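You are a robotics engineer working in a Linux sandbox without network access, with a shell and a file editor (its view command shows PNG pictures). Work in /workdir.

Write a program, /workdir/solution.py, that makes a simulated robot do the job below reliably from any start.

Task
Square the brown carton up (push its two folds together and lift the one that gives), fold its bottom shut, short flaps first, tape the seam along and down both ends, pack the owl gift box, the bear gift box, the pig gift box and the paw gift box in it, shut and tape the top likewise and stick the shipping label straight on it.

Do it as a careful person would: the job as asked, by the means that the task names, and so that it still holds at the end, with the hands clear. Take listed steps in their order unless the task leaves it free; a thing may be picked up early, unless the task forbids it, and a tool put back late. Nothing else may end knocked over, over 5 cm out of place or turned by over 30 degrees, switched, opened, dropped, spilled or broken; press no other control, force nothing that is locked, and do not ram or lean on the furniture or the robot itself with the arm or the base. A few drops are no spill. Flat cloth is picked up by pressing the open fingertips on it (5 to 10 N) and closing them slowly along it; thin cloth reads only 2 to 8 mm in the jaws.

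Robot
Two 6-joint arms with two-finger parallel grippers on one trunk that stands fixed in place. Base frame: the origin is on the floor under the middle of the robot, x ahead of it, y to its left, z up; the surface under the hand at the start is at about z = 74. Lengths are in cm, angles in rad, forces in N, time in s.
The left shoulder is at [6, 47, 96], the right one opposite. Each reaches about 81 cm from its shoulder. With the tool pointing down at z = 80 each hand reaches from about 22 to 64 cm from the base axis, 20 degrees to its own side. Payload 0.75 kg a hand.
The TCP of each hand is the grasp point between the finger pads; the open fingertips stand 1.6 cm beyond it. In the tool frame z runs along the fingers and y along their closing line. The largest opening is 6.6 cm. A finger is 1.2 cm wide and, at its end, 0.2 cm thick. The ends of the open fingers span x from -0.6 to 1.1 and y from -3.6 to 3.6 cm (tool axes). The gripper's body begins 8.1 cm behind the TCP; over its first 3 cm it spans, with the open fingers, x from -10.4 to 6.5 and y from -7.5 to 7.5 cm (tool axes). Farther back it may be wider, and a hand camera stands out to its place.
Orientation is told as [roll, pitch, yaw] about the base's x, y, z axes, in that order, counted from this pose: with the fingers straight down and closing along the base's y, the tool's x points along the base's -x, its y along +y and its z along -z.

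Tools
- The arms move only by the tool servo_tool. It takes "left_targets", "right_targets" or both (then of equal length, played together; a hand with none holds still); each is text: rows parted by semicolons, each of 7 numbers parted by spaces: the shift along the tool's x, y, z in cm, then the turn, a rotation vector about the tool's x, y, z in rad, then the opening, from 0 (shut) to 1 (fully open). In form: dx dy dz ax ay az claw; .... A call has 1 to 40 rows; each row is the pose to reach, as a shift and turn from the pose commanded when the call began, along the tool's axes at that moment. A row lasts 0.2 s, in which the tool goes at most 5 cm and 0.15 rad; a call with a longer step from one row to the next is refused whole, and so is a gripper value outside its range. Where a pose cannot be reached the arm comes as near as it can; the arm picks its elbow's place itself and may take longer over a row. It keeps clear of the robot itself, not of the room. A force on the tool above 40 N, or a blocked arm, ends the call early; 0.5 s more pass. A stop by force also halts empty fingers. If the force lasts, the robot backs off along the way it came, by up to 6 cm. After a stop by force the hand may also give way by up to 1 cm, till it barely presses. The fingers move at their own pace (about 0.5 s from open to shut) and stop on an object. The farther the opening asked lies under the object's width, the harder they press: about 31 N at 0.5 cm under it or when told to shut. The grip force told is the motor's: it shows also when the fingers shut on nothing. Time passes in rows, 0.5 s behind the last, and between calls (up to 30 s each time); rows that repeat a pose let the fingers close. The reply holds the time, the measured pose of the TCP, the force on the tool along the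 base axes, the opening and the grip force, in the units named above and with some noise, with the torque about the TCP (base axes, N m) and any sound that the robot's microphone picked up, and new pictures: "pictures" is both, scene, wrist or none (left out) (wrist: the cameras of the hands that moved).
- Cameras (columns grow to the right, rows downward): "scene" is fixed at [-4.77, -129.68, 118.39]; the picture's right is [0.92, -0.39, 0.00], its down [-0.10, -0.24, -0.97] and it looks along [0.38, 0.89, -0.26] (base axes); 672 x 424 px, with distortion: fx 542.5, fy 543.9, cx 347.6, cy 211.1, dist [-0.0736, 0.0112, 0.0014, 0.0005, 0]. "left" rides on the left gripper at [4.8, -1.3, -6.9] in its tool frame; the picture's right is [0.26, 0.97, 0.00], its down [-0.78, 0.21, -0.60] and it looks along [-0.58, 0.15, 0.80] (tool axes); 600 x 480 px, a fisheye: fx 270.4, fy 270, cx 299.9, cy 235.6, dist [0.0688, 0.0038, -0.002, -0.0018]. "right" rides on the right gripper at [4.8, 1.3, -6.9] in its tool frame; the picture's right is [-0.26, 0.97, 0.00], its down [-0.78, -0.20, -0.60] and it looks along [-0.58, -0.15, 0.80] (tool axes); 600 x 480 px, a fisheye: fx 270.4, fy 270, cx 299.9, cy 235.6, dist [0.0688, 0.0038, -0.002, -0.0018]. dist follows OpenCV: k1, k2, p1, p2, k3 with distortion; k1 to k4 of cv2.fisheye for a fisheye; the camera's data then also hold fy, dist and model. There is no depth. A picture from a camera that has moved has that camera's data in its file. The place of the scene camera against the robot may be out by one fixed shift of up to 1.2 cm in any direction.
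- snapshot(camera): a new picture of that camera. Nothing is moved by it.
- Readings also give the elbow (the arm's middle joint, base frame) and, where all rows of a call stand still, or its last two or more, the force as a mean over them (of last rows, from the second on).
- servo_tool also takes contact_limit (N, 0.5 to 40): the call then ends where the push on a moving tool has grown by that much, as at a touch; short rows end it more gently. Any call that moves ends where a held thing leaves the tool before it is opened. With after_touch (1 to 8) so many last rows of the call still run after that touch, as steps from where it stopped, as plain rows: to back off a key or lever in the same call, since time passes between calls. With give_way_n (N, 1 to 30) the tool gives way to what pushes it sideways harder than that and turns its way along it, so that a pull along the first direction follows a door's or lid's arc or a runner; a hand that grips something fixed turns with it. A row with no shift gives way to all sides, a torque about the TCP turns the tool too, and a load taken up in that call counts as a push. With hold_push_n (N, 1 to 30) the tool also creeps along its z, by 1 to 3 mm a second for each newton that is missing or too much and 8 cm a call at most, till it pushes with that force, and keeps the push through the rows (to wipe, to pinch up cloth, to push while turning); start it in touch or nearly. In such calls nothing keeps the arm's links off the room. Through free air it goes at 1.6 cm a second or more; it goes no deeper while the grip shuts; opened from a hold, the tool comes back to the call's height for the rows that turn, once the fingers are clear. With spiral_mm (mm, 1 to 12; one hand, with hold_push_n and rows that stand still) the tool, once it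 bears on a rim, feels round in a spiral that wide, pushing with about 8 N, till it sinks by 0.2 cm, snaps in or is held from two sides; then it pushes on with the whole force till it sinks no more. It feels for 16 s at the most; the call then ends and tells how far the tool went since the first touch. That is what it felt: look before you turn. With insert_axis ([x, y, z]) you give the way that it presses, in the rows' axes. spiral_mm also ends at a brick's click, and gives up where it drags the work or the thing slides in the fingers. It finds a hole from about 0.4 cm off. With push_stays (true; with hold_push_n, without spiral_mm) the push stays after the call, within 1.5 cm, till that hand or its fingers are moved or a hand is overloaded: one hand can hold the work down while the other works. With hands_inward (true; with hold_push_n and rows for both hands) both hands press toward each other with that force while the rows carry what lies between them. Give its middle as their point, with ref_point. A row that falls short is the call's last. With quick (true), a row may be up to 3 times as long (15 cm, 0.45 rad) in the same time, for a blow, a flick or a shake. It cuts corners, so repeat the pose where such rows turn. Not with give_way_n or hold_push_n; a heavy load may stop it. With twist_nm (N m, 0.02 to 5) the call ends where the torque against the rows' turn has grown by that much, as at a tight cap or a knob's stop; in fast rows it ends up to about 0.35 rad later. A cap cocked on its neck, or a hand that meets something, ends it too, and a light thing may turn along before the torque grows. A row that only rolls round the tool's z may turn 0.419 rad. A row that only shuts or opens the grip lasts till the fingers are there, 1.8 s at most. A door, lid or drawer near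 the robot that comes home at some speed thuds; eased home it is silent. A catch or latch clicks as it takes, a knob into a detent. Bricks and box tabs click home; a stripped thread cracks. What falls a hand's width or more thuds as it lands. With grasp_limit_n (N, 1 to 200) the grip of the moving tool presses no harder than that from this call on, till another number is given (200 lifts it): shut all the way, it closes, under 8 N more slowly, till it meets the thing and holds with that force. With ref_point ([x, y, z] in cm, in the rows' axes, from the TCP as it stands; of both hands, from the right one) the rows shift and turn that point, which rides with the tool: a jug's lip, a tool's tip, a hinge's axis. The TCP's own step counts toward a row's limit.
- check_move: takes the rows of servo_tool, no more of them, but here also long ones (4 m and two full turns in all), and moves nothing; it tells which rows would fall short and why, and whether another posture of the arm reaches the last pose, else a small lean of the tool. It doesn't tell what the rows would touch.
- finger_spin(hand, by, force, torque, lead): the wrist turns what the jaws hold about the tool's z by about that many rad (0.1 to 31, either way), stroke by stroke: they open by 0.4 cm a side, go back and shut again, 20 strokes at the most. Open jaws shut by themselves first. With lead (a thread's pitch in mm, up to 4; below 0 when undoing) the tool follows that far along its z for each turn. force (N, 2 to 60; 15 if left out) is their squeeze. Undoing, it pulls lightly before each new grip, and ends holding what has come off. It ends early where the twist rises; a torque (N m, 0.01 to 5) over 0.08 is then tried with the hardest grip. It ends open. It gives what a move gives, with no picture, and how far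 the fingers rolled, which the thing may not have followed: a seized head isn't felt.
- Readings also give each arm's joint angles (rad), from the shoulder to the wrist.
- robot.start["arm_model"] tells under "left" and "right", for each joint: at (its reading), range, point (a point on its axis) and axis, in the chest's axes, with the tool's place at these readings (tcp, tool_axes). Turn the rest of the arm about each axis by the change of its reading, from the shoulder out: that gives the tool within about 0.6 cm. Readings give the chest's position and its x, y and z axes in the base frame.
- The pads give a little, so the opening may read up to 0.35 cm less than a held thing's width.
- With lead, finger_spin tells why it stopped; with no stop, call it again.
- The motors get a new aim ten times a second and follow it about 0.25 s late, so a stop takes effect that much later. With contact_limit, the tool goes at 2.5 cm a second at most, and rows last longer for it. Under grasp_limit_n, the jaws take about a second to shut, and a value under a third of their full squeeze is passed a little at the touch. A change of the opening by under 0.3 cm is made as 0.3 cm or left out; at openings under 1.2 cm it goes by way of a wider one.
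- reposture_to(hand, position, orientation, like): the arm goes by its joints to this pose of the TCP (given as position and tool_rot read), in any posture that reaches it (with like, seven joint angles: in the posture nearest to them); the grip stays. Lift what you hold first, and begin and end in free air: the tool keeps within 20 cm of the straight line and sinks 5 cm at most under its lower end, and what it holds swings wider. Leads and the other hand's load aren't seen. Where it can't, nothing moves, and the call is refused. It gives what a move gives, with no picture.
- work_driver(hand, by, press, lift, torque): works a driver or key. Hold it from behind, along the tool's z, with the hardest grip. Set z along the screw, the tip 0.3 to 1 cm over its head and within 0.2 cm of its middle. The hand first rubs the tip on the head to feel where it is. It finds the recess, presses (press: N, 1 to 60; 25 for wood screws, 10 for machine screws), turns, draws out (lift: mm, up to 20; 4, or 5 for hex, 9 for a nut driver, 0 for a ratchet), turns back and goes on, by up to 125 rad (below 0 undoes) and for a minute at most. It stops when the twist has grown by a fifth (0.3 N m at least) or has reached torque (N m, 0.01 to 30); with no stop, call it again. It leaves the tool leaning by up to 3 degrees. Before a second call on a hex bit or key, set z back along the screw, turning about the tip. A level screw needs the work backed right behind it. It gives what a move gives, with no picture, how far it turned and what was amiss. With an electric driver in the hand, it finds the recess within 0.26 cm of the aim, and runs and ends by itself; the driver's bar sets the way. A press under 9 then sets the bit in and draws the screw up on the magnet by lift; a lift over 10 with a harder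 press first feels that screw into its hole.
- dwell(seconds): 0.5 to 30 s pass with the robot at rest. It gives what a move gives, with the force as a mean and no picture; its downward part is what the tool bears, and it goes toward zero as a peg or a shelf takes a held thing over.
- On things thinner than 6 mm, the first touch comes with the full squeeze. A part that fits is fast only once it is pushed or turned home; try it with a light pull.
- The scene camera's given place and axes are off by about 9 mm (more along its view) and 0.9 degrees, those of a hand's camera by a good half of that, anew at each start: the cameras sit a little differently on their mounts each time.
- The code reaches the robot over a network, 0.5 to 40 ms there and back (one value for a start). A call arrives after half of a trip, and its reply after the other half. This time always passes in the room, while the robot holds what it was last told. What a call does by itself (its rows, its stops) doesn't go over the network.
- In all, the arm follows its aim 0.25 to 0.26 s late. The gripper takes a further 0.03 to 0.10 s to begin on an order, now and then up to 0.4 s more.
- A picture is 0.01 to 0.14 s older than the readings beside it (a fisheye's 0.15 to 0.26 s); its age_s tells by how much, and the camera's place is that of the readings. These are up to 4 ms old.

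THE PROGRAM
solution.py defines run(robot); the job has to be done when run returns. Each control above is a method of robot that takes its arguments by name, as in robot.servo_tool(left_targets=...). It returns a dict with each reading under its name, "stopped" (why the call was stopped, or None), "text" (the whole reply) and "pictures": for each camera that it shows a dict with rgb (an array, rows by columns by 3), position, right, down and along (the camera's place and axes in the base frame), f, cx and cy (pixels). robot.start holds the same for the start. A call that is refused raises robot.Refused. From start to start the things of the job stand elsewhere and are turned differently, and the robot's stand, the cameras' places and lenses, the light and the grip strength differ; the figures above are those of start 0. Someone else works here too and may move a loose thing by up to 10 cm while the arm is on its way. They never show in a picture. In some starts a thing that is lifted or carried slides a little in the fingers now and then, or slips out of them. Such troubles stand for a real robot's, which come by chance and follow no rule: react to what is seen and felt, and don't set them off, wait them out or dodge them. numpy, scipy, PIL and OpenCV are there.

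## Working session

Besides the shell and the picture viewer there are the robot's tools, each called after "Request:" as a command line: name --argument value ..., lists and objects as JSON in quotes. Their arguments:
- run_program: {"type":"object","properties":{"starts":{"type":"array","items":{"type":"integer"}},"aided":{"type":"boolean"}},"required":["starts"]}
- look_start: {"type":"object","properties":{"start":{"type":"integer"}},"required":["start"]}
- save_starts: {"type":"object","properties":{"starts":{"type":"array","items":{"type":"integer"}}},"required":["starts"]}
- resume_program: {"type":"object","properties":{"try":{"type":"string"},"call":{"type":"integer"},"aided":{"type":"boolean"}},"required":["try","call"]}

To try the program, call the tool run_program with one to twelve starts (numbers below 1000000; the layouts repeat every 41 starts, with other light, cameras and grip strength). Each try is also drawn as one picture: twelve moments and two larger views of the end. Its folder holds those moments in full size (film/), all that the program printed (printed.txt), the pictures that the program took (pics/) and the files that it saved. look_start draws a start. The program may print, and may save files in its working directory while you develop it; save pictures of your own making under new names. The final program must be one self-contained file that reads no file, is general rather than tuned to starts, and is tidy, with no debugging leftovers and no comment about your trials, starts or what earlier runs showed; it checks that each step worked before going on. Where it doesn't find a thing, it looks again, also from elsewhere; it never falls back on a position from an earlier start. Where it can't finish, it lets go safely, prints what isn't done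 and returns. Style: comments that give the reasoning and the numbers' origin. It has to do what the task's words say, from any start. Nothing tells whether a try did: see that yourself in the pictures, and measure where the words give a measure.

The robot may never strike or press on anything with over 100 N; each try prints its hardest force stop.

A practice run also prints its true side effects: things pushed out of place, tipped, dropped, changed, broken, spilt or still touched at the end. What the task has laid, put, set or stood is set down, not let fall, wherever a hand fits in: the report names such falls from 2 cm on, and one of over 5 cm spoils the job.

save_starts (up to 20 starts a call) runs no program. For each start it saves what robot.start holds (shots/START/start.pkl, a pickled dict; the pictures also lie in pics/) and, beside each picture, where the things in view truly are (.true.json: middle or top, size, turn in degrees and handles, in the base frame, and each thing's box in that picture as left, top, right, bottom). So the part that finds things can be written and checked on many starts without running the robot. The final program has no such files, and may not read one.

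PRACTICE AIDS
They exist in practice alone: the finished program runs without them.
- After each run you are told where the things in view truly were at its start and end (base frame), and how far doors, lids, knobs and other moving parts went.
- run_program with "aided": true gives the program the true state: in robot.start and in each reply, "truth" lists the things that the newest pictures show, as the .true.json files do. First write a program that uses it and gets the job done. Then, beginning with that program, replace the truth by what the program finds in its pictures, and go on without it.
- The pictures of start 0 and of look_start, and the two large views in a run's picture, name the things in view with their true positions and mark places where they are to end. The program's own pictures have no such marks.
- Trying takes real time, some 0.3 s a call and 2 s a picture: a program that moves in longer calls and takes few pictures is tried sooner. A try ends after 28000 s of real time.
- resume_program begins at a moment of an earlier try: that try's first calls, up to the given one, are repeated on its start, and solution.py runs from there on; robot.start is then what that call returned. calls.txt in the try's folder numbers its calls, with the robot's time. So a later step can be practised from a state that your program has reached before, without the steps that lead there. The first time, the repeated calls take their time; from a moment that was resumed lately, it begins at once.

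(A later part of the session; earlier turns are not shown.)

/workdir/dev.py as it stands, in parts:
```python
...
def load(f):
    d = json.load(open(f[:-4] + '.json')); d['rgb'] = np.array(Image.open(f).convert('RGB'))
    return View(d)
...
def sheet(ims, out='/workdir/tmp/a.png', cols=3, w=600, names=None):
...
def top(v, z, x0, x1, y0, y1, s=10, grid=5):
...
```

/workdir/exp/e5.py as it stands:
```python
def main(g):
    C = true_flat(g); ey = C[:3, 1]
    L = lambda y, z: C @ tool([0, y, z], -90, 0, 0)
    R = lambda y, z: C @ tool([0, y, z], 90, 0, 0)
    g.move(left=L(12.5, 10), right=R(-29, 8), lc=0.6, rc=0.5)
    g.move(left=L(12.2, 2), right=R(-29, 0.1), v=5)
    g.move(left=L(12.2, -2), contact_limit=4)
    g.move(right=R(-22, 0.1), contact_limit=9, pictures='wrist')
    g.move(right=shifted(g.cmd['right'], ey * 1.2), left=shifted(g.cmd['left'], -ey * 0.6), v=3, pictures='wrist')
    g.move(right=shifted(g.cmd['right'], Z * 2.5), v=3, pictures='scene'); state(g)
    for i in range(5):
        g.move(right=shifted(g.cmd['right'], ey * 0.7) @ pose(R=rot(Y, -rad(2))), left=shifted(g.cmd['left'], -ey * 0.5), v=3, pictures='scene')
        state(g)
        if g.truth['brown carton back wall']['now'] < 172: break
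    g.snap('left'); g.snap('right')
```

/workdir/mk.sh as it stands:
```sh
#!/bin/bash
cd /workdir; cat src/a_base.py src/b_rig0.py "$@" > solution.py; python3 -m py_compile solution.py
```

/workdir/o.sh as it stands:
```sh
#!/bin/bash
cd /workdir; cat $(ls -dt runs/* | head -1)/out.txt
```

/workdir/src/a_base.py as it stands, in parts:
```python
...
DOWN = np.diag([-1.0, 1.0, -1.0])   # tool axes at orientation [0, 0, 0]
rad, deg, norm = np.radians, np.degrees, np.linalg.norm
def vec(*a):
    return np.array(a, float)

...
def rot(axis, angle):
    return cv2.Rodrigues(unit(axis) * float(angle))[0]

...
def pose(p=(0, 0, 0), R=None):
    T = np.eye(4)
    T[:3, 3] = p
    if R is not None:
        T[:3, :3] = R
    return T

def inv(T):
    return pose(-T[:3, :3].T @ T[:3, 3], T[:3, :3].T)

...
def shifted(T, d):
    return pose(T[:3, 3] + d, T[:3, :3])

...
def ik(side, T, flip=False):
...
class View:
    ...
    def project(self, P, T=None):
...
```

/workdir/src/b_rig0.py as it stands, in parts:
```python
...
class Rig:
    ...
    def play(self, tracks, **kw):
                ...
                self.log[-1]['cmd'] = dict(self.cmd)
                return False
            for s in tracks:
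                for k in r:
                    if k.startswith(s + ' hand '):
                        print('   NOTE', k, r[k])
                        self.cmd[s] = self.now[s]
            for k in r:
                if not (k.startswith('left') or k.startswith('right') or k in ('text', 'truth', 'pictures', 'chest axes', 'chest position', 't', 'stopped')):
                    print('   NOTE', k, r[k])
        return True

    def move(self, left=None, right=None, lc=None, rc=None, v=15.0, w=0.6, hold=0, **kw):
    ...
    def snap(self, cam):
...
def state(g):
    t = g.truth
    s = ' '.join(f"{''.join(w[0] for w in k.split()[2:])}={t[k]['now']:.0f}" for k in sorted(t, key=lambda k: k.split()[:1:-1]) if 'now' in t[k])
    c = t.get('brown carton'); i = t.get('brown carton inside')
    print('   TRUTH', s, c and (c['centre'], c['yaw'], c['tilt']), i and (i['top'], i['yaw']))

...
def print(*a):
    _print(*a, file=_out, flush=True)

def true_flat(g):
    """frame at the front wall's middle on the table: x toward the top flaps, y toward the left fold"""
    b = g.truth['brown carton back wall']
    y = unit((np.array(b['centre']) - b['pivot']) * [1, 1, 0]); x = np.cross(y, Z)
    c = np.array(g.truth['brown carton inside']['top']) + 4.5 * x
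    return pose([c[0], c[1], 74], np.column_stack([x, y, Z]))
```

Request:
run_program --starts '[39]' --aided true

```text
start 39: the program ran to its end; ended at 17 s after 13 calls; force stops 1, the hardest at 48 N; side effects: pk carton left is still touched; picture: runs/009_start39/film.png
truly, at the start (base frame, cm): brown carton middle [42.9, -5.1, 74.2], turned -94.0 degrees; owl gift box middle [40.4, 34.2, 76.1], turned -168.0 degrees; brown carton inside top [38.5, -4.8, 82.3], turned -94.0 degrees; bear gift box middle [26.9, 42.2, 75.6], turned 137.0 degrees; pig gift box middle [35.4, 16.5, 75.7], turned 41.0 degrees; paw gift box middle [24.4, 5.3, 75.4], turned 46.0 degrees; shipping label middle [50.6, 19.5, 81.5], turned -85.0 degrees; brown carton left bottom flap middle [34.4, -1.5, 74.8], turned to 0.0 degrees (shut 90.0, open 0.0); brown carton front bottom flap middle [33.8, -4.5, 74.2], turned to 0.0 degrees (shut 90.0, open 0.0); brown carton left wall middle [43.1, -2.1, 74.8], turned to 2.0 degrees (shut 90.0, open 0.0); label feeder middle [53.2, 19.7, 77.7], turned -85.0 degrees; brown carton back bottom flap middle [32.7, -20.5, 75.1], turned to 0.0 degrees (shut 90.0, open 0.0); brown carton back wall middle [41.9, -21.1, 75.1], turned to 178.0 degrees (shut 90.0, open 0.0); brown carton left top flap middle [51.9, -2.7, 74.8], turned to 0.0 degrees (shut 90.0, open 0.0); brown carton front top flap middle [52.1, -5.8, 74.2], turned to 0.0 degrees (shut 90.0, open 0.0); brown carton back top flap middle [51.0, -21.7, 75.1], turned to 0.0 degrees (shut 90.0, open 0.0)
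truly, at the end (base frame, cm): brown carton middle [42.8, -6.7, 74.2], turned -93.0 degrees; owl gift box middle [40.4, 34.2, 76.1], turned -168.0 degrees; brown carton inside top [38.3, -6.4, 82.3], turned -93.0 degrees; bear gift box middle [26.9, 42.2, 75.6], turned 137.0 degrees; pig gift box middle [35.4, 16.5, 75.7], turned 41.0 degrees; paw gift box middle [24.4, 5.3, 75.4], turned 46.0 degrees; shipping label middle [50.6, 19.5, 81.5], turned -85.0 degrees; brown carton left wall middle [42.9, -3.7, 74.8], turned to 2.0 degrees (shut 90.0, open 0.0); brown carton right wall middle [41.8, -25.7, 74.5], turned to 2.0 degrees (shut 90.0, open 0.0); brown carton back wall middle [41.9, -22.6, 75.1], turned to 178.0 degrees (shut 90.0, open 0.0); brown carton left top flap middle [51.6, -4.1, 74.8], turned to 0.0 degrees (shut 90.0, open 0.0); brown carton right top flap middle [50.5, -26.1, 74.5], turned to -0.0 degrees (shut 90.0, open 0.0); brown carton back top flap middle [51.1, -23.1, 75.1], turned to 0.0 degrees (shut 90.0, open 0.0); red tape gun middle [42.3, -39.3, 76.9], turned -14.0 degrees; brown carton left bottom flap middle [34.2, -3.2, 74.8], turned to 0.0 degrees (shut 90.0, open 0.0); brown carton right bottom flap middle [33.1, -25.2, 74.5], turned to -0.0 degrees (shut 90.0, open 0.0)
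truly, parts that move: brown carton left bottom flap turns from 90 (shut) to 0 (open) degrees: 0 at the start, 0 to 0 on the way, 0 at the end; brown carton front bottom flap turns from 90 (shut) to 0 (open) degrees: 0 at the start, 0 to 0 on the way, 0 at the end; brown carton left wall turns from 90 (shut) to 0 (open) degrees: 2 at the start, 2 to 2 on the way, 2 at the end; brown carton back bottom flap turns from 90 (shut) to 0 (open) degrees: 0 at the start, 0 to 0 on the way, 0 at the end; brown carton back wall turns from 90 (shut) to 0 (open) degrees: 178 at the start, 178 to 178 on the way, 178 at the end; brown carton left top flap turns from 90 (shut) to 0 (open) degrees: 0 at the start, 0 to 0 on the way, 0 at the end; brown carton front top flap turns from 90 (shut) to 0 (open) degrees: 0 at the start, 0 to 0 on the way, 0 at the end; brown carton back top flap turns from 90 (shut) to 0 (open) degrees: 0 at the start, 0 to 0 on the way, 0 at the end
```

```bash
cd /workdir; ./o.sh
```

```text
#1 t=3 l p=43.9 7.4 85.8 e=-0.0 0.1 0.2 er=1 F=-2 3 -0 w=4.0
#1 t=3 r p=41.1 -33.7 84.0 e=0.2 0.4 0.4 er=1 F=1 0 1 w=3.29
#2 t=6 l p=44.1 7.1 79.9 e=0.3 0.1 2.3 er=0 F=0 -1 -1 w=4.0
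#2 t=6 r p=42.3 -32.7 80.7 e=1.4 1.4 5.0 er=5 F=1 -0 6 w=3.32
   STOPPED stopped in row 9 (right hand): the force on the tool passed its limit at 48 N (the readings are from after the stop); the commanded pose is now the measured one
#3 t=9 l p=44.2 7.0 75.9 e=0.4 -0.1 2.3 er=1 F=1 -1 3 w=3.97
   STOPPED stopped in row 3 (left hand): touch
#4 t=10 r p=42.5 -32.4 80.7 e=1.1 -5.3 5.0 er=5 F=2 2 4 w=3.32
   STOPPED stopped in row 1 (right hand): touch
#5 t=11 l p=44.1 6.6 76.2 e=0.2 0.1 0.3 er=0 F=-4 3 1 w=4.0
#5 t=11 r p=42.4 -31.8 80.8 e=-0.0 -0.4 0.2 er=0 F=-2 -1 2 w=3.29
   NOTE stops so far 1, the hardest at 48 N
#6 t=12 r p=42.0 -31.7 82.4 e=-0.3 -0.3 -0.7 er=1 F=0 -1 -2 w=3.29
   NOTE stops so far 1, the hardest at 48 N
   TRUTH fbf=0 lbf=0 rbf=-0 ftf=0 ltf=0 bw=178 lw=2 rw=2 ([42.8, -4.9, 74.2], -93.0, 0) ([38.3, -4.7, 82.3], -93.0)
#7 t=13 l p=44.1 6.3 76.2 e=0.2 0.3 0.3 er=0 F=-3 5 1 w=4.0
#7 t=13 r p=42.0 -31.0 82.5 e=-0.4 -0.4 -0.6 er=1 F=0 0 -1 w=3.29
   NOTE stops so far 1, the hardest at 48 N
   TRUTH fbf=0 lbf=0 rbf=-0 ftf=0 ltf=0 bw=178 lw=2 rw=2 ([42.8, -5.0, 74.2], -93.0, 0) ([38.4, -4.8, 82.3], -93.0)
#8 t=14 l p=44.4 6.1 76.2 e=0.5 0.6 0.3 er=1 F=-3 4 1 w=4.0
#8 t=14 r p=42.1 -30.2 82.5 e=-0.4 -0.3 -0.6 er=1 F=0 0 -1 w=3.29
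   NOTE stops so far 1, the hardest at 48 N
   TRUTH lbf=0 rbf=-0 btf=0 ftf=0 ltf=0 bw=178 lw=2 rw=2 ([42.8, -5.2, 74.2], -93.0, 0) ([38.4, -5.0, 82.3], -93.0)
#9 t=15 l p=44.3 5.5 76.2 e=0.5 0.5 0.3 er=1 F=-3 5 1 w=4.0
#9 t=15 r p=42.3 -29.6 82.6 e=-0.3 -0.3 -0.5 er=1 F=1 0 -0 w=3.29
   NOTE stops so far 1, the hardest at 48 N
   TRUTH lbf=0 rbf=-0 btf=0 ftf=0 ltf=0 bw=178 lw=2 rw=2 ([42.8, -5.7, 74.2], -93.0, 0) ([38.3, -5.5, 82.3], -93.0)
#10 t=16 l p=44.3 5.1 76.2 e=0.6 0.6 0.3 er=1 F=-3 5 1 w=4.0
#10 t=16 r p=42.4 -28.8 82.8 e=-0.2 -0.3 -0.3 er=1 F=1 -0 -0 w=3.29
   NOTE stops so far 1, the hardest at 48 N
   TRUTH lbf=0 rbf=-0 btf=0 ftf=0 ltf=0 bw=178 lw=2 rw=2 ([42.8, -6.2, 74.2], -93.0, 0) ([38.3, -6.0, 82.3], -93.0)
#11 t=17 l p=44.3 4.6 76.4 e=0.6 0.6 0.5 er=1 F=-4 5 1 w=4.0
#11 t=17 r p=42.3 -28.2 82.9 e=-0.3 -0.4 -0.2 er=1 F=-1 -1 -0 w=3.29
   NOTE stops so far 1, the hardest at 48 N
   TRUTH lbf=0 rbf=-0 btf=0 ftf=0 ltf=0 bw=178 lw=2 rw=2 ([42.8, -6.7, 74.2], -93.0, 0) ([38.3, -6.4, 82.3], -93.0)
```

```bash
cd /workdir; python3 -c "
from dev import *
ims=[]
for i in range(40):
    a=top(load(f'shots/{i}/pics/000_right.png'),76,15,85,-90,40,2.4,0).astype(float)
    b=top(load(f'shots/{i}/pics/000_left.png'),76,15,85,-90,40,2.4,0).astype(float)
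    ya=load(f'shots/{i}/pics/000_right.png').T[1,3]; yb=load(f'shots/{i}/pics/000_left.png').T[1,3]
    k=int((40-(ya+yb)/2)*2.4)
    im=np.concatenate([b[:,:k],a[:,k:]],1)
    im=np.clip(im*1.3,0,255).astype(np.uint8).copy()
    for x in (20,40,60,80):
        for y in range(-80,41,20): cv2.drawMarker(im,(int((40-y)*2.4),int((85-x)*2.4)),(0,255,0) if y else (255,0,255),0,4)
    ims.append(im)
sheet(ims,cols=6,w=312,names=[str(i) for i in range(40)])"
```

```text
(no output)
```

View /workdir/tmp/a.png

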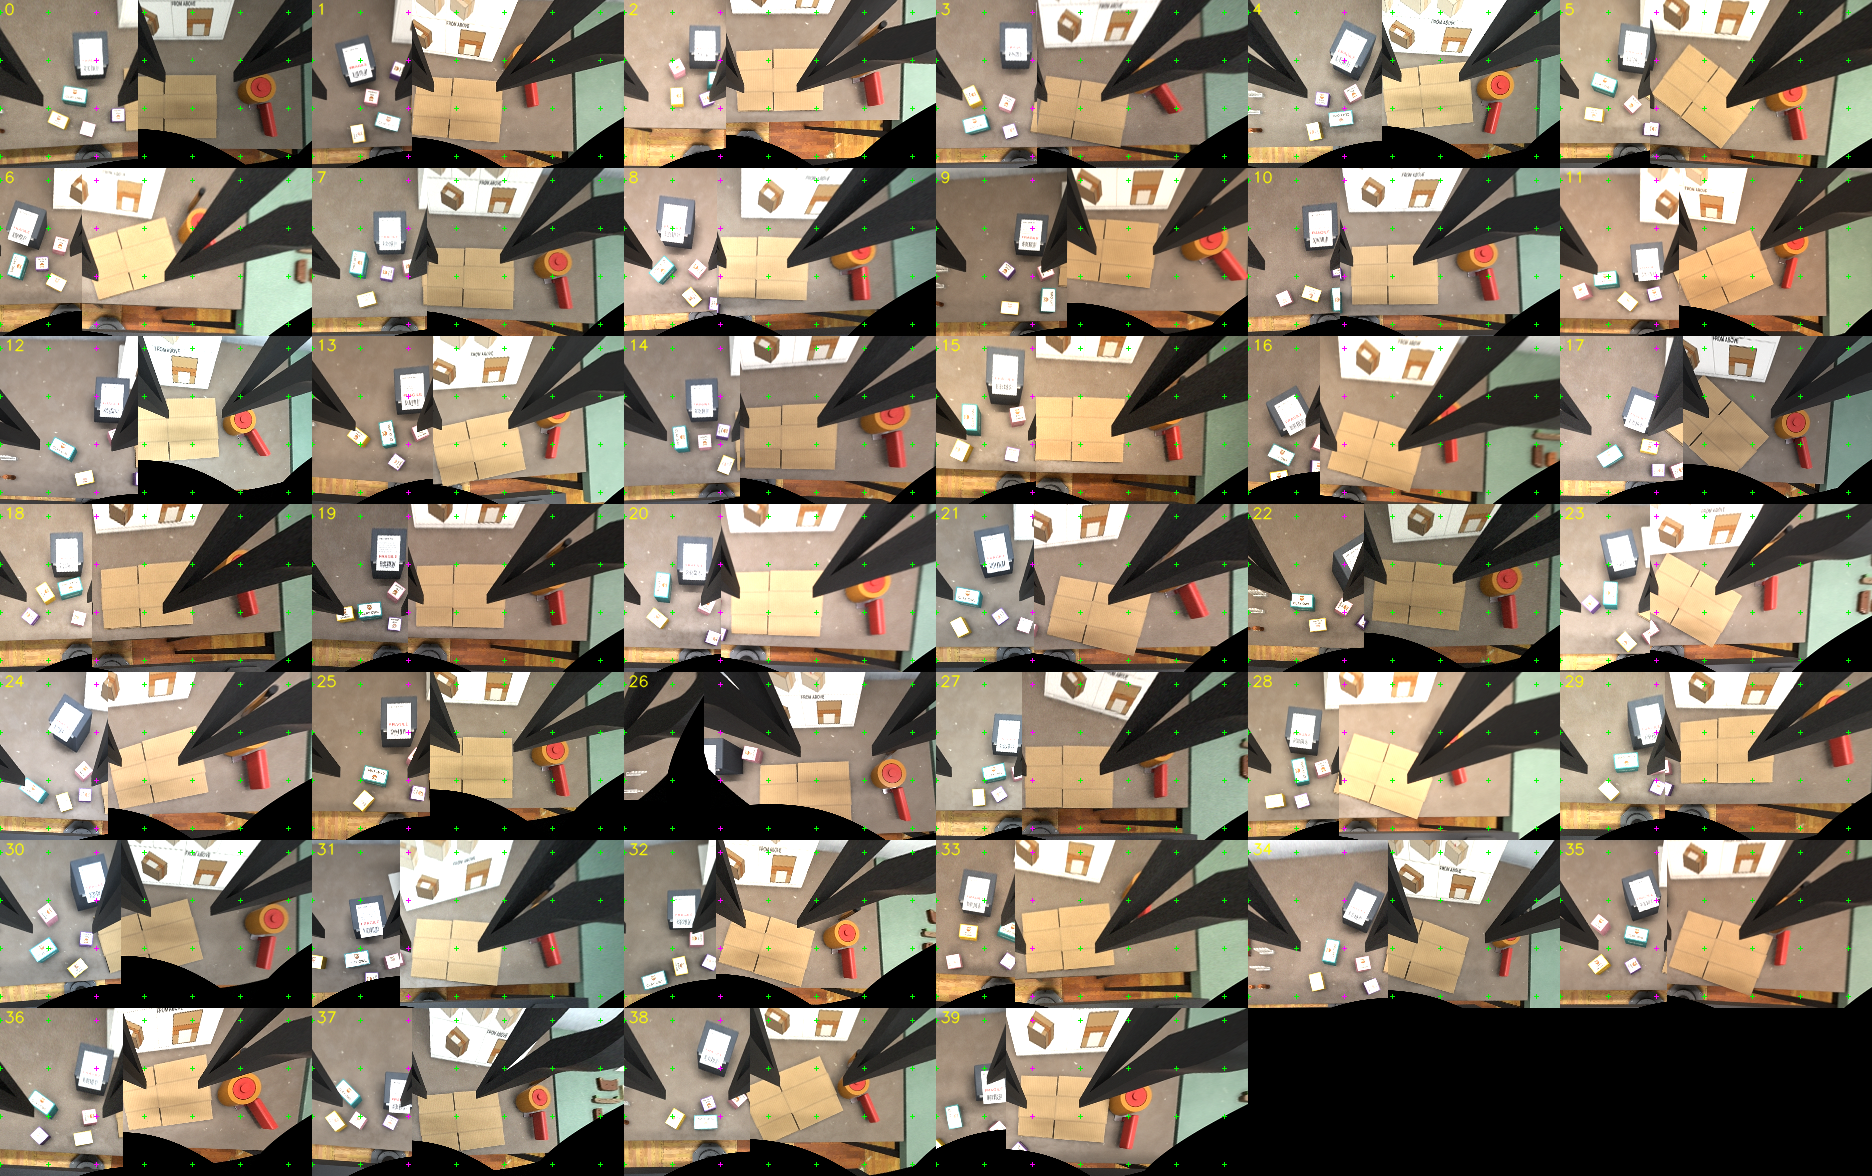

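```bash
cd /workdir; sed -i "s/'chest position', 't', 'stopped'))/'chest position', 't', 'stopped', 'stops so far'))/" src/b_rig0.py; ./mk.sh exp/e5.py
```

```text
(no output)
```

Request:
run_program --starts '[16]' --aided true

```text
start 16: the program ran to its end; ended at 17 s after 13 calls; force stops 0; side effects: pk carton back is still touched; pk carton left is still touched; picture: runs/010_start16/film.png
truly, at the start (base frame, cm): brown carton middle [40.6, -7.4, 74.2], turned -103.0 degrees; owl gift box middle [35.8, 28.1, 76.1], turned -113.0 degrees; brown carton inside top [36.3, -6.4, 82.3], turned -103.0 degrees; bear gift box middle [26.8, 28.5, 75.6], turned -78.0 degrees; pig gift box middle [41.0, 12.7, 75.7], turned -110.0 degrees; paw gift box middle [31.7, 13.2, 75.4], turned -90.0 degrees; shipping label middle [48.9, 24.8, 81.5], turned -59.0 degrees; label feeder middle [51.1, 26.2, 77.7], turned -59.0 degrees; brown carton left bottom flap middle [32.8, -2.5, 74.8], turned to 0.0 degrees (shut 90.0, open 0.0); brown carton front bottom flap middle [31.7, -5.4, 74.2], turned to 0.0 degrees (shut 90.0, open 0.0); brown carton back bottom flap middle [28.1, -20.9, 75.1], turned to 0.0 degrees (shut 90.0, open 0.0); brown carton left wall middle [41.3, -4.5, 74.8], turned to 2.0 degrees (shut 90.0, open 0.0); brown carton right bottom flap middle [27.8, -23.9, 74.5], turned to -0.0 degrees (shut 90.0, open 0.0); brown carton back wall middle [37.0, -23.0, 75.1], turned to 178.0 degrees (shut 90.0, open 0.0); brown carton right wall middle [36.3, -26.0, 74.5], turned to 2.0 degrees (shut 90.0, open 0.0); brown carton left top flap middle [49.8, -6.5, 74.8], turned to 0.0 degrees (shut 90.0, open 0.0)
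truly, at the end (base frame, cm): brown carton middle [43.5, -4.3, 74.8], turned -105.0 degrees; owl gift box middle [35.8, 28.1, 76.1], turned -113.0 degrees; brown carton inside top [39.3, -2.8, 82.9], turned -105.0 degrees; bear gift box middle [26.8, 28.5, 75.6], turned -78.0 degrees; pig gift box middle [41.0, 12.7, 75.7], turned -110.0 degrees; paw gift box middle [31.7, 13.2, 75.4], turned -90.0 degrees; shipping label middle [48.9, 24.8, 81.5], turned -59.0 degrees; brown carton left wall middle [44.3, -1.4, 75.3], turned to 2.0 degrees (shut 90.0, open 0.0); brown carton right wall middle [38.5, -22.7, 76.0], turned to 2.0 degrees (shut 90.0, open 0.0); brown carton left top flap middle [52.7, -3.7, 75.3], turned to 0.0 degrees (shut 90.0, open 0.0); brown carton back wall middle [39.3, -19.7, 76.5], turned to 178.0 degrees (shut 90.0, open 0.0); brown carton right bottom flap middle [30.1, -20.4, 76.0], turned to -0.0 degrees (shut 90.0, open 0.0); brown carton right top flap middle [47.0, -24.9, 76.0], turned to -0.0 degrees (shut 90.0, open 0.0); brown carton left bottom flap middle [35.8, 0.9, 75.3], turned to 0.0 degrees (shut 90.0, open 0.0); brown carton back bottom flap middle [30.5, -17.3, 76.5], turned to 0.0 degrees (shut 90.0, open 0.0); brown carton back top flap middle [48.2, -22.1, 76.5], turned to 0.0 degrees (shut 90.0, open 0.0)
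truly, parts that move: brown carton left bottom flap turns from 90 (shut) to 0 (open) degrees: 0 at the start, 0 to 0 on the way, 0 at the end; brown carton front bottom flap turns from 90 (shut) to 0 (open) degrees: 0 at the start, 0 to 0 on the way, 0 at the end; brown carton back bottom flap turns from 90 (shut) to 0 (open) degrees: 0 at the start, 0 to 0 on the way, 0 at the end; brown carton left wall turns from 90 (shut) to 0 (open) degrees: 2 at the start, 2 to 2 on the way, 2 at the end; brown carton right bottom flap turns from 90 (shut) to 0 (open) degrees: -0 at the start, -0 to -0 on the way, -0 at the end; brown carton back wall turns from 90 (shut) to 0 (open) degrees: 178 at the start, 178 to 178 on the way, 178 at the end; brown carton right wall turns from 90 (shut) to 0 (open) degrees: 2 at the start, 2 to 2 on the way, 2 at the end; brown carton left top flap turns from 90 (shut) to 0 (open) degrees: 0 at the start, 0 to 0 on the way, 0 at the end
```

```bash
cd /workdir; ./o.sh
```

```text
#1 t=4 l p=43.6 5.0 85.5 e=0.0 0.2 -0.0 er=0 F=-3 3 -1 w=4.0
#1 t=4 r p=34.2 -35.3 83.9 e=0.2 0.3 0.3 er=1 F=1 1 1 w=3.3
#2 t=6 l p=43.9 4.5 78.1 e=0.4 0.1 0.5 er=0 F=0 -1 1 w=4.0
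#2 t=6 r p=34.3 -35.2 76.0 e=0.2 0.5 0.3 er=1 F=-1 -1 2 w=3.3
#3 t=8 l p=43.8 4.6 75.8 e=0.3 0.1 2.2 er=0 F=1 -2 0 w=4.0
   STOPPED stopped in row 2 (left hand): touch
#4 t=10 r p=35.1 -32.6 76.0 e=-0.6 -3.8 0.3 er=1 F=1 0 -1 w=3.3
   STOPPED stopped in row 2 (right hand): touch
#5 t=11 l p=44.4 5.0 76.0 e=1.1 1.2 0.2 er=1 F=-3 7 0 w=4.0
#5 t=11 r p=35.1 -32.3 76.0 e=0.1 -0.9 0.3 er=1 F=-1 -5 1 w=3.3
#6 t=13 r p=34.8 -32.2 77.8 e=-0.3 -0.8 -0.4 er=1 F=-1 -2 -3 w=3.3
   TRUTH bbf=0 lbf=0 rbf=-0 ftf=0 ltf=0 rtf=-0 bw=178 lw=2 rw=2 ([41.1, -5.6, 74.8], -103.0, 2) ([36.9, -4.2, 82.9], -103.0)
#7 t=14 l p=44.8 5.2 75.9 e=1.6 1.8 0.1 er=1 F=-4 10 0 w=4.0
#7 t=14 r p=34.9 -31.9 77.8 e=-0.3 -1.2 -0.4 er=2 F=0 -5 -1 w=3.31
   TRUTH bbf=0 lbf=0 rbf=-0 ftf=0 ltf=0 rtf=-0 bw=178 lw=2 rw=2 ([41.4, -5.3, 74.7], -103.0, 3) ([37.2, -3.9, 82.9], -103.0)
#8 t=15 l p=45.3 5.4 75.9 e=2.2 2.5 0.0 er=2 F=-2 13 2 w=4.0
#8 t=15 r p=35.2 -31.7 77.8 e=-0.2 -1.6 -0.4 er=3 F=-0 -9 -1 w=3.31
   TRUTH bbf=0 lbf=0 rbf=-0 ftf=0 ltf=0 rtf=-0 bw=178 lw=2 rw=2 ([41.9, -5.1, 74.7], -104.0, 3) ([37.6, -3.6, 82.9], -104.0)
#9 t=16 l p=45.8 5.7 75.9 e=2.8 3.2 0.0 er=2 F=-3 16 3 w=4.02
#9 t=16 r p=35.5 -31.4 77.9 e=-0.1 -2.0 -0.3 er=4 F=-2 -12 -0 w=3.31
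   TRUTH bbf=0 lbf=0 rbf=-0 ftf=0 ltf=0 rtf=-0 bw=178 lw=2 rw=2 ([42.3, -4.9, 74.7], -104.0, 3) ([38.1, -3.4, 82.9], -104.0)
#10 t=16 l p=46.4 5.9 75.9 e=3.6 4.0 0.0 er=3 F=-2 19 3 w=4.02
#10 t=16 r p=36.0 -31.1 78.0 e=0.2 -2.4 -0.2 er=5 F=-2 -16 0 w=3.31
   TRUTH bbf=0 lbf=0 rbf=-0 ftf=0 ltf=0 rtf=-0 bw=178 lw=2 rw=2 ([42.9, -4.6, 74.7], -105.0, 3) ([38.7, -3.1, 82.9], -105.0)
#11 t=17 l p=47.2 6.1 75.9 e=4.4 4.7 0.1 er=4 F=-3 23 4 w=4.02
#11 t=17 r p=36.3 -30.9 78.0 e=0.4 -2.8 -0.2 er=5 F=-3 -17 2 w=3.33
   TRUTH bbf=0 lbf=0 rbf=-0 ftf=0 ltf=0 rtf=-0 bw=178 lw=2 rw=2 ([43.5, -4.3, 74.8], -105.0, 3) ([39.3, -2.8, 82.9], -105.0)
```

```bash
cd /workdir; cat > exp/e6.py <<'E'
def main(g):
    g.move(left=shifted(g.now['left'], [0, 1, 0]), right=shifted(g.now['right'], [0, -1, -1]), v=4)
    g.move(left=shifted(g.cmd['left'], [0, 0, 8]), right=shifted(g.cmd['right'], [0, 0, 8]), lc=1, rc=1, pictures='both')
    C = true_flat(g); print(C)
    # pad of the outer finger at the flap's end
    def P(x, y, z, s, side_lean=0, roll=90):
        R = rot(X, -rad(side_lean)) @ rot(Y, rad(25) * s) @ rot(Z, rad(roll)) @ DOWN
        out = R[:, 1] * np.sign(R[0, 1] * s)
        return C @ pose(vec(x * s, y, z) - 1.6 * R[:, 2] - 3.3 * out, R)
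    L = lambda x, y, z: P(x, y, z, -1, 25, -90)
    R = lambda x, y, z: P(x, y, z, 1, 0, 90)
    print(ik('left', L(14, -12.5, 0.4)), ik('right', R(14, -12.5, 0.2)))
    g.move(left=L(14.5, -12.5, 5), right=R(14.5, -12.5, 5))
    g.move(left=L(14.5, -12.5, 0.3), right=R(14.5, -12.5, 0.0), v=5)
    g.move(left=L(12.3, -12.5, 0.3), right=R(12.3, -12.5, 0.1), v=2, pictures='wrist')
    for z, y in ((1.5, -12.4), (4, -12), (8, -10.4)):
        g.move(left=L(12.0, y, z + .3), right=R(12.0, y, z), v=3, pictures='both' if z > 3 else 'scene'); state(g)
    g.move(left=L(15, y, z + .3), right=R(15, y, z), v=3, pictures='scene'); state(g)
E
./mk.sh exp/e6.py
```

```text
(no output)
```

Request:
resume_program --try "010_start16" --call 11 --aided true

```text
start 16: the program ran to its end; ended at 33 s after 9 calls; force stops 0; side effects: none; picture: runs/011_start16/film.png
truly, at the start (base frame, cm): brown carton middle [40.6, -7.4, 74.2], turned -103.0 degrees; owl gift box middle [35.8, 28.1, 76.1], turned -113.0 degrees; brown carton inside top [36.3, -6.4, 82.3], turned -103.0 degrees; bear gift box middle [26.8, 28.5, 75.6], turned -78.0 degrees; pig gift box middle [41.0, 12.7, 75.7], turned -110.0 degrees; paw gift box middle [31.7, 13.2, 75.4], turned -90.0 degrees; shipping label middle [48.9, 24.8, 81.5], turned -59.0 degrees; label feeder middle [51.1, 26.2, 77.7], turned -59.0 degrees; brown carton left bottom flap middle [32.8, -2.5, 74.8], turned to 0.0 degrees (shut 90.0, open 0.0); brown carton front bottom flap middle [31.7, -5.4, 74.2], turned to 0.0 degrees (shut 90.0, open 0.0); brown carton back bottom flap middle [28.1, -20.9, 75.1], turned to 0.0 degrees (shut 90.0, open 0.0); brown carton left wall middle [41.3, -4.5, 74.8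], turned to 2.0 degrees (shut 90.0, open 0.0); brown carton right bottom flap middle [27.8, -23.9, 74.5], turned to -0.0 degrees (shut 90.0, open 0.0); brown carton back wall middle [37.0, -23.0, 75.1], turned to 178.0 degrees (shut 90.0, open 0.0); brown carton right wall middle [36.3, -26.0, 74.5], turned to 2.0 degrees (shut 90.0, open 0.0); brown carton left top flap middle [49.8, -6.5, 74.8], turned to 0.0 degrees (shut 90.0, open 0.0)
truly, at the end (base frame, cm): brown carton middle [44.4, -2.6, 74.2], turned -106.0 degrees; owl gift box middle [35.8, 28.1, 76.1], turned -113.0 degrees; brown carton inside top [40.1, -1.4, 82.3], turned -106.0 degrees; bear gift box middle [26.8, 28.5, 75.6], turned -78.0 degrees; pig gift box middle [41.1, 12.9, 75.7], turned -108.0 degrees; paw gift box middle [31.7, 13.2, 75.4], turned -90.0 degrees; shipping label middle [48.9, 24.8, 81.5], turned -59.0 degrees; brown carton back bottom flap middle [31.2, -15.4, 75.1], turned to -0.1 degrees (shut 90.0, open 0.0); brown carton back top flap middle [48.7, -20.5, 75.1], turned to -0.2 degrees (shut 90.0, open 0.0); brown carton right bottom flap middle [30.7, -18.5, 74.5], turned to 0.4 degrees (shut 90.0, open 0.0); brown carton right top flap middle [47.5, -23.3, 74.5], turned to 0.1 degrees (shut 90.0, open 0.0); brown carton front bottom flap middle [35.6, -0.1, 74.2], turned to 0.4 degrees (shut 90.0, open 0.0); brown carton back wall middle [40.0, -18.0, 75.1], turned to 178.0 degrees (shut 90.0, open 0.0); brown carton left bottom flap middle [36.8, 2.7, 74.9], turned to -0.5 degrees (shut 90.0, open 0.0); brown carton right wall middle [39.1, -20.9, 74.5], turned to 2.0 degrees (shut 90.0, open 0.0); brown carton front top flap middle [53.1, -5.1, 74.2], turned to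 0.7 degrees (shut 90.0, open 0.0)
truly, parts that move: brown carton left bottom flap turns from 90 (shut) to 0 (open) degrees: 0 at the start, -0.5 to 0 on the way, -0.5 at the end; brown carton front bottom flap turns from 90 (shut) to 0 (open) degrees: 0 at the start, 0 to 0.4 on the way, 0.4 at the end; brown carton back bottom flap turns from 90 (shut) to 0 (open) degrees: 0 at the start, -0.1 to 0.1 on the way, -0.1 at the end; brown carton left wall turns from 90 (shut) to 0 (open) degrees: 2 at the start, 2 to 2 on the way, 2 at the end; brown carton right bottom flap turns from 90 (shut) to 0 (open) degrees: -0 at the start, -0.1 to 0.4 on the way, 0.4 at the end; brown carton back wall turns from 90 (shut) to 0 (open) degrees: 178 at the start, 178 to 178 on the way, 178 at the end; brown carton right wall turns from 90 (shut) to 0 (open) degrees: 2 at the start, 2 to 2 on the way, 2 at the end; brown carton left top flap turns from 90 (shut) to 0 (open) degrees: 0 at the start, 0 to 0 on the way, 0 at the end
```

```bash
cd /workdir; ./o.sh; python3 dev.py all 4 400 '3:11'
```

```text
restored /workdir/runs/010_start16/cmds.pkl 11
#1 t=20 l p=46.7 6.4 75.8 e=-0.4 -0.8 -0.1 er=1 F=3 -7 3 w=4.0
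#1 t=20 r p=36.6 -31.7 77.7 e=0.3 0.1 0.7 er=1 F=0 -0 1 w=3.3
#2 t=21 l p=47.2 7.6 82.6 e=0.0 0.5 -1.3 er=2 F=-0 -1 -2 w=6.6
#2 t=21 r p=35.9 -32.1 84.8 e=-0.4 -0.2 -0.3 er=1 F=-1 -1 -2 w=6.6
[[ 0.96905743  0.24683538  0.         43.36075842]
 [-0.24683538  0.96905743  0.         -4.41075922]
 [ 0.          0.          1.         74.        ]
 [ 0.          0.          0.          1.        ]]
[ 1.24368795  0.91707764  1.22019541 -0.35123314  0.4366976  -0.20226781] [ 0.44290291  1.20168103  0.57333633  0.27573022  1.70596263 -0.88819882]
#3 t=24 l p=28.8 -12.2 82.2 e=0.1 0.1 0.6 er=1 F=1 -0 1 w=6.6
#3 t=24 r p=52.1 -20.0 82.3 e=-0.0 -0.5 0.4 er=1 F=-4 -1 0 w=6.6
#4 t=25 l p=29.1 -12.1 77.5 e=0.3 0.2 0.7 er=1 F=-2 8 8 w=6.59
#4 t=25 r p=52.3 -19.7 77.7 e=0.2 -0.2 0.9 er=1 F=0 0 1 w=6.6
#5 t=27 l p=30.1 -13.2 77.6 e=-0.8 -0.3 0.7 er=1 F=-2 4 3 w=6.6
#5 t=27 r p=50.6 -20.1 77.0 e=0.6 -1.1 0.0 er=1 F=8 2 4 w=6.6
#6 t=28 l p=30.2 -13.0 77.5 e=-1.1 -0.1 -0.8 er=1 F=-1 -1 2 w=6.6
#6 t=28 r p=50.1 -20.1 77.5 e=0.5 -1.2 -0.9 er=1 F=8 1 -2 w=6.6
   TRUTH bbf=0 fbf=0 lbf=0 rbf=-0 btf=0 ftf=0 rtf=-0 bw=178 rw=2 ([43.5, -4.4, 74.4], -104.0, 1) ([39.0, -3.2, 82.5], -104.0)
#7 t=30 l p=30.2 -12.5 79.2 e=-1.1 -0.0 -1.7 er=2 F=-1 -4 -2 w=6.6
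#7 t=30 r p=50.1 -19.7 79.7 e=0.3 -1.3 -1.2 er=1 F=3 0 -3 w=6.6
   TRUTH bbf=0 fbf=0 lbf=0 rbf=-0 btf=0 ftf=0 rtf=0 bw=178 rw=2 ([43.6, -4.0, 75.4], -105.0, 4) ([39.1, -2.2, 83.4], -105.0)
#8 t=32 l p=30.9 -10.9 83.3 e=-0.8 -0.0 -1.6 er=2 F=-1 -3 -2 w=6.6
#8 t=32 r p=50.8 -17.9 85.4 e=0.6 -1.0 0.5 er=1 F=-3 -4 -0 w=6.6
   TRUTH bbf=0 fbf=0 lbf=0 rbf=-0 btf=0 ftf=0 rtf=0 bw=178 rw=2 ([44.3, -2.8, 78.0], -105.0, 15) ([39.8, 0.4, 85.5], -105.0)
#9 t=33 l p=30.5 -9.9 83.5 e=1.7 0.3 -1.3 er=2 F=1 -4 -1 w=6.6
#9 t=33 r p=51.6 -17.4 86.0 e=-1.5 0.2 1.1 er=2 F=-5 -2 1 w=6.6
   NOTE right hand out of reach, approached as far as the arm can row 3 (row 3: joint 2 at its end (1 is at the shoulder); short by 0.4 cm and 0.0 rad)
   TRUTH bbf=-0 fbf=0 lbf=-0 rbf=0 btf=-0 ftf=1 rtf=0 bw=178 rw=2 ([44.4, -2.6, 74.2], -106.0, 0) ([40.1, -1.4, 82.3], -106.0)
```

View /workdir/tmp/a.png

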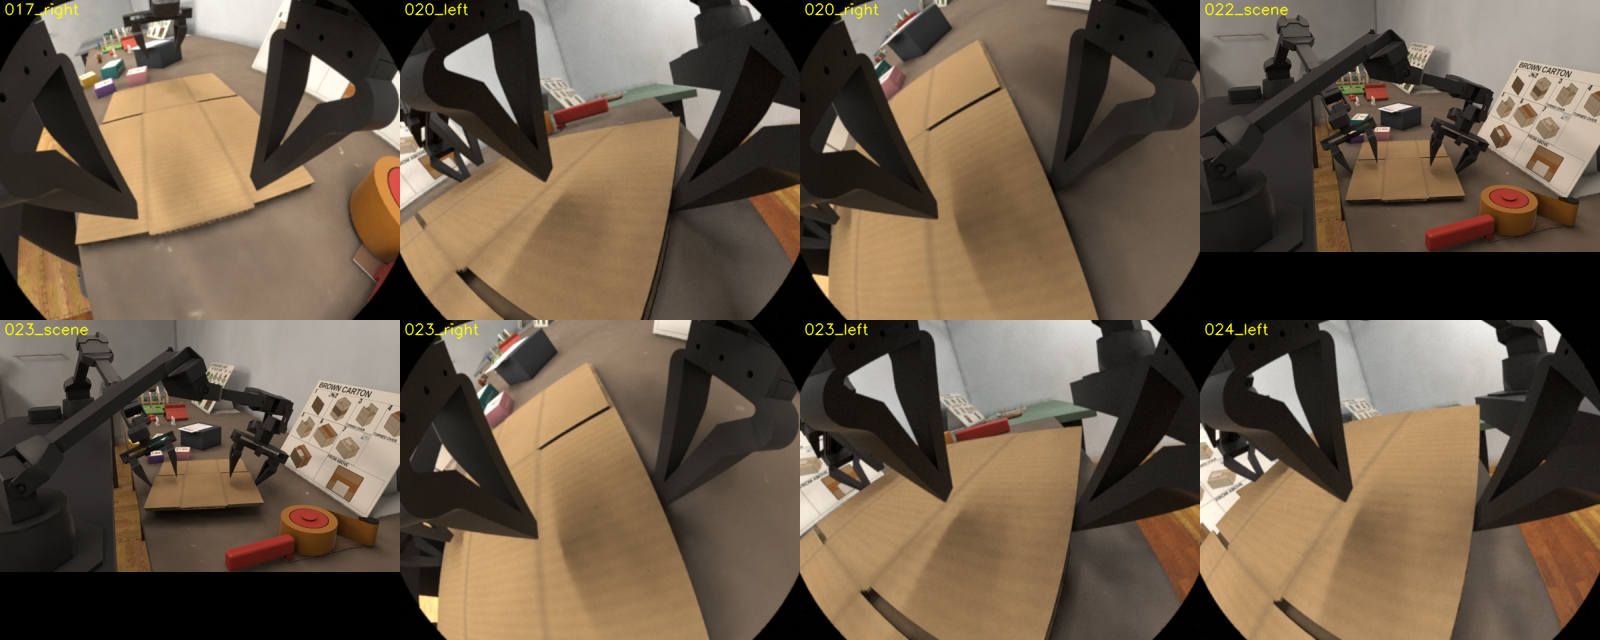

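```bash
cd /workdir; python3 -c "
from dev import *
import pickle
s=pickle.load(open('shots/0/start.pkl','rb'))
v=View(s['pictures']['right'])
T=pose(s['right_position'], Rotation.from_euler('xyz', s['right_tool_rot']).as_matrix() @ DOWN)
M=inv(T)@v.T; np.set_printoptions(precision=4); print(M)
vl=View(s['pictures']['left']); Ml=inv(pose(s['left_position'], Rotation.from_euler('xyz', s['left_tool_rot']).as_matrix() @ DOWN))@vl.T; print(Ml)
ims=[]
for vv,MM in ((v,M),(vl,Ml)):
 for y in (3.3,-3.3):
    xs=np.arange(-3,3,.02); zs=np.arange(-6,3,.02)
    P=np.stack([*np.meshgrid(xs,zs)],-1); P=np.stack([P[...,0],np.full(P.shape[:2],y),P[...,1]],-1)
    uv=vv.project(P,MM).astype(np.float32); im=cv2.remap(vv.rgb,uv[...,0],uv[...,1],cv2.INTER_CUBIC); im=(255*(im/255)**.5).astype(np.uint8)
    for x in range(-3,4):
        for z in range(-6,4): cv2.drawMarker(im,(int((x+3)*50),int((z+6)*50)),(255,0,0) if x==0==z else (0,255,0),0,5)
    ims.append(im)
sheet(ims,cols=4,w=300)"
```

```text
[[-0.2557 -0.7769 -0.5754  4.7991]
 [ 0.9668 -0.2051 -0.1526  1.1757]
 [ 0.0005 -0.5953  0.8035 -6.7347]
 [ 0.      0.      0.      1.    ]]
[[ 0.2559 -0.7759 -0.5766  4.9152]
 [ 0.9667  0.205   0.1532 -1.3475]
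 [-0.0007 -0.5966  0.8025 -6.9256]
 [ 0.      0.      0.      1.    ]]
```

View /workdir/tmp/a.png

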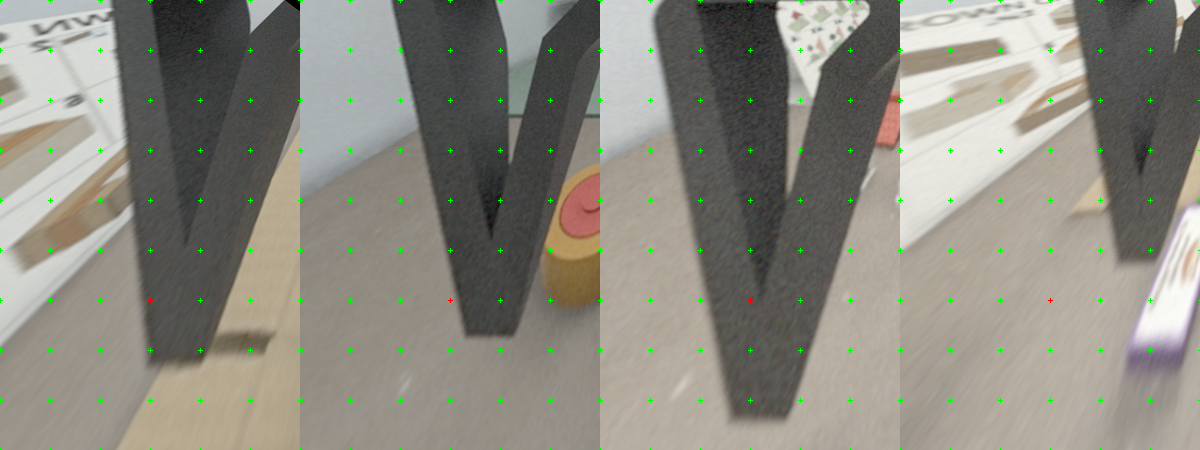

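```bash
cd /workdir; cat > exp/e7.py <<'E'
def main(g):
    C = true_flat(g)
    def P(p, side_lean, lean, claw):
        R = rot(X, -rad(side_lean)) @ rot(Y, -rad(lean)) @ rot(Z, rad(-90)) @ DOWN
        out = R[:, 1] * np.sign(-R[0, 1])
        return C @ pose(np.array(p) - 1.6 * R[:, 2] - 3.3 * claw * out - R[:, 0] * (0.8 if side_lean > 0 else -0.3), R)
    L = lambda *p: P(p, 20, 40, 0)
    R = lambda *p: P(p, -8, 35, 1)
    print(ik('left', L(-14, -2.5, 0.4)), ik('right', R(-14, -21, 0.2)))
    g.move(left=L(-14.5, -2.5, 3), right=R(-14.5, -21, 3), lc=0)
    g.move(left=L(-14.5, -2.5, -1.5), contact_limit=4)
    g.move(left=L(-14.5, -2.5, 1.2), right=R(-14.5, -21, 0.2), v=3)
    g.move(left=L(-12.0, -2.5, 0.7), v=2, pictures='wrist')
    g.move(left=L(-11.8, -2.5, -1.3), v=2, pictures='wrist')
    g.move(right=R(-11.7, -21, 0.2), v=2, pictures='wrist')
    for z, y in ((2, -20.9), (7, -19.4)):
        g.move(right=R(-11.5, y, z), v=3, pictures='both'); state(g)
    g.snap('left')
E
./mk.sh exp/e7.py
```

```text
(no output)
```

Request:
run_program --starts '[18]' --aided true

```text
start 18: the program ran to its end; ended at 13 s after 9 calls; force stops 0; side effects: pk carton left bottom is still touched; picture: runs/012_start18/film.png
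truly, at the start (base frame, cm): brown carton middle [46.5, -13.0, 74.2], turned -90.0 degrees; owl gift box middle [49.5, 10.6, 76.1], turned 104.0 degrees; brown carton inside top [42.0, -13.0, 82.3], turned -90.0 degrees; bear gift box middle [48.0, 21.0, 75.6], turned -149.0 degrees; pig gift box middle [36.9, 7.4, 75.7], turned -16.0 degrees; paw gift box middle [38.5, 27.8, 75.4], turned -40.0 degrees; shipping label middle [58.5, 11.5, 81.5], turned -90.0 degrees; brown carton left bottom flap middle [37.8, -10.0, 74.8], turned to 0.0 degrees (shut 90.0, open 0.0); brown carton front bottom flap middle [37.4, -13.0, 74.2], turned to 0.0 degrees (shut 90.0, open 0.0); brown carton left wall middle [46.5, -10.0, 74.8], turned to 2.0 degrees (shut 90.0, open 0.0); brown carton back bottom flap middle [37.4, -29.0, 75.1], turned to 0.0 degrees (shut 90.0, open 0.0); label feeder middle [61.1, 11.5, 77.7], turned -90.0 degrees; brown carton right bottom flap middle [37.7, -32.0, 74.5], turned to -0.0 degrees (shut 90.0, open 0.0); brown carton back wall middle [46.5, -29.0, 75.1], turned to 178.0 degrees (shut 90.0, open 0.0); brown carton left top flap middle [55.2, -10.0, 74.8], turned to 0.0 degrees (shut 90.0, open 0.0); brown carton front top flap middle [55.6, -13.0, 74.2], turned to 0.0 degrees (shut 90.0, open 0.0)
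truly, at the end (base frame, cm): brown carton middle [46.9, -13.6, 74.2], turned -90.0 degrees; owl gift box middle [49.5, 10.6, 76.1], turned 104.0 degrees; bear gift box middle [48.0, 21.0, 75.6], turned -149.0 degrees; paw gift box middle [38.5, 27.8, 75.4], turned -40.0 degrees; shipping label middle [58.5, 11.5, 81.5], turned -90.0 degrees; brown carton left bottom flap middle [38.1, -10.7, 74.8], turned to 0.5 degrees (shut 90.0, open 0.0); brown carton front bottom flap middle [37.8, -13.7, 74.2], turned to -0.0 degrees (shut 90.0, open 0.0); brown carton back bottom flap middle [37.8, -29.7, 75.1], turned to 0.0 degrees (shut 90.0, open 0.0); brown carton right bottom flap middle [38.2, -32.7, 74.5], turned to -0.0 degrees (shut 90.0, open 0.0); brown carton left wall middle [46.9, -10.6, 74.8], turned to 2.0 degrees (shut 90.0, open 0.0); brown carton back wall middle [46.9, -29.6, 75.1], turned to 178.0 degrees (shut 90.0, open 0.0); brown carton right wall middle [47.0, -32.7, 74.5], turned to 2.0 degrees (shut 90.0, open 0.0); brown carton left top flap middle [55.6, -10.6, 74.8], turned to 0.0 degrees (shut 90.0, open 0.0); brown carton front top flap middle [56.0, -13.6, 74.2], turned to 0.0 degrees (shut 90.0, open 0.0); brown carton right top flap middle [55.7, -32.6, 74.5], turned to -0.0 degrees (shut 90.0, open 0.0); brown carton back top flap middle [56.1, -29.6, 75.1], turned to 0.0 degrees (shut 90.0, open 0.0)
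truly, parts that move: brown carton left bottom flap turns from 90 (shut) to 0 (open) degrees: 0 at the start, 0 to 0.5 on the way, 0.5 at the end; brown carton front bottom flap turns from 90 (shut) to 0 (open) degrees: 0 at the start, 0 to 0 on the way, -0 at the end; brown carton left wall turns from 90 (shut) to 0 (open) degrees: 2 at the start, 2 to 2 on the way, 2 at the end; brown carton back bottom flap turns from 90 (shut) to 0 (open) degrees: 0 at the start, 0 to 0 on the way, 0 at the end; brown carton right bottom flap turns from 90 (shut) to 0 (open) degrees: -0 at the start, -0 to -0 on the way, -0 at the end; brown carton back wall turns from 90 (shut) to 0 (open) degrees: 178 at the start, 178 to 178 on the way, 178 at the end; brown carton left top flap turns from 90 (shut) to 0 (open) degrees: 0 at the start, 0 to 0 on the way, 0 at the end; brown carton front top flap turns from 90 (shut) to 0 (open) degrees: 0 at the start, 0 to 0 on the way, 0 at the end
```

```bash
cd /workdir; ./o.sh; python3 dev.py all 4 400
```

```text
[ 1.35485893  1.26283824  0.61877077 -0.79134155  0.93361197  0.29398772] [ 0.56095059  0.28670591  2.66581353 -2.64409304  0.45238994 -1.48449052]
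#1 t=3 l p=31.4 -11.7 81.8 e=0.4 4.1 3.4 er=12 F=-2 4 1 w=0.0
#1 t=3 r p=33.0 -29.7 84.8 e=-0.8 4.4 4.6 er=17 F=0 -0 1 w=6.6
   NOTE right hand out of reach, approached as far as the arm can row 13 (row 13: joint 6 at its end (1 is at the shoulder); short by 0.8 cm and 0.035 rad)
#2 t=6 l p=31.1 -11.8 77.5 e=0.1 4.0 3.6 er=12 F=-1 5 1 w=0.0
#3 t=6 l p=31.1 -11.8 77.5 e=0.1 4.0 0.9 er=12 F=-1 5 2 w=0.0
#3 t=6 r p=33.0 -29.9 84.7 e=-0.7 4.2 7.3 er=16 F=0 0 1 w=6.6
   NOTE right hand out of reach, approached as far as the arm can row 1 (row 1: joint 6 at its end (1 is at the shoulder); short by 0.4 cm and 0.017 rad)
#4 t=8 l p=33.2 -11.7 76.9 e=-0.3 4.1 0.8 er=12 F=-2 6 1 w=0.0
#5 t=10 l p=33.5 -12.4 76.8 e=-0.2 3.4 2.6 er=11 F=-4 8 15 w=0.0
#6 t=11 r p=33.2 -30.1 84.5 e=-3.4 4.0 7.1 er=18 F=1 0 2 w=6.6
   NOTE right hand out of reach, approached as far as the arm can row 2 (row 2: joint 6 at its end (1 is at the shoulder); short by 0.5 cm and 0.017 rad)
#7 t=12 r p=33.4 -30.6 84.2 e=-3.4 3.4 5.0 er=16 F=-0 1 1 w=6.6
   NOTE right hand out of reach, approached as far as the arm can row 2 (row 2: joint 6 at its end (1 is at the shoulder); short by 0.7 cm and 0.035 rad)
   TRUTH bbf=0 fbf=-0 lbf=0 rbf=-0 btf=0 ftf=0 ltf=0 rtf=-0 bw=178 lw=2 rw=2 ([46.9, -13.6, 74.2], -90.0, 0) None
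#8 t=13 r p=33.6 -31.1 84.0 e=-3.2 1.5 -0.2 er=15 F=-2 -2 0 w=6.6
   NOTE right hand out of reach, approached as far as the arm can row 2 (row 2: joint 6 at its end (1 is at the shoulder); short by 0.5 cm and 0.052 rad)
   TRUTH bbf=0 fbf=-0 lbf=0 rbf=-0 btf=0 ftf=0 ltf=0 rtf=-0 bw=178 lw=2 rw=2 ([46.9, -13.6, 74.2], -90.0, 0) None
```

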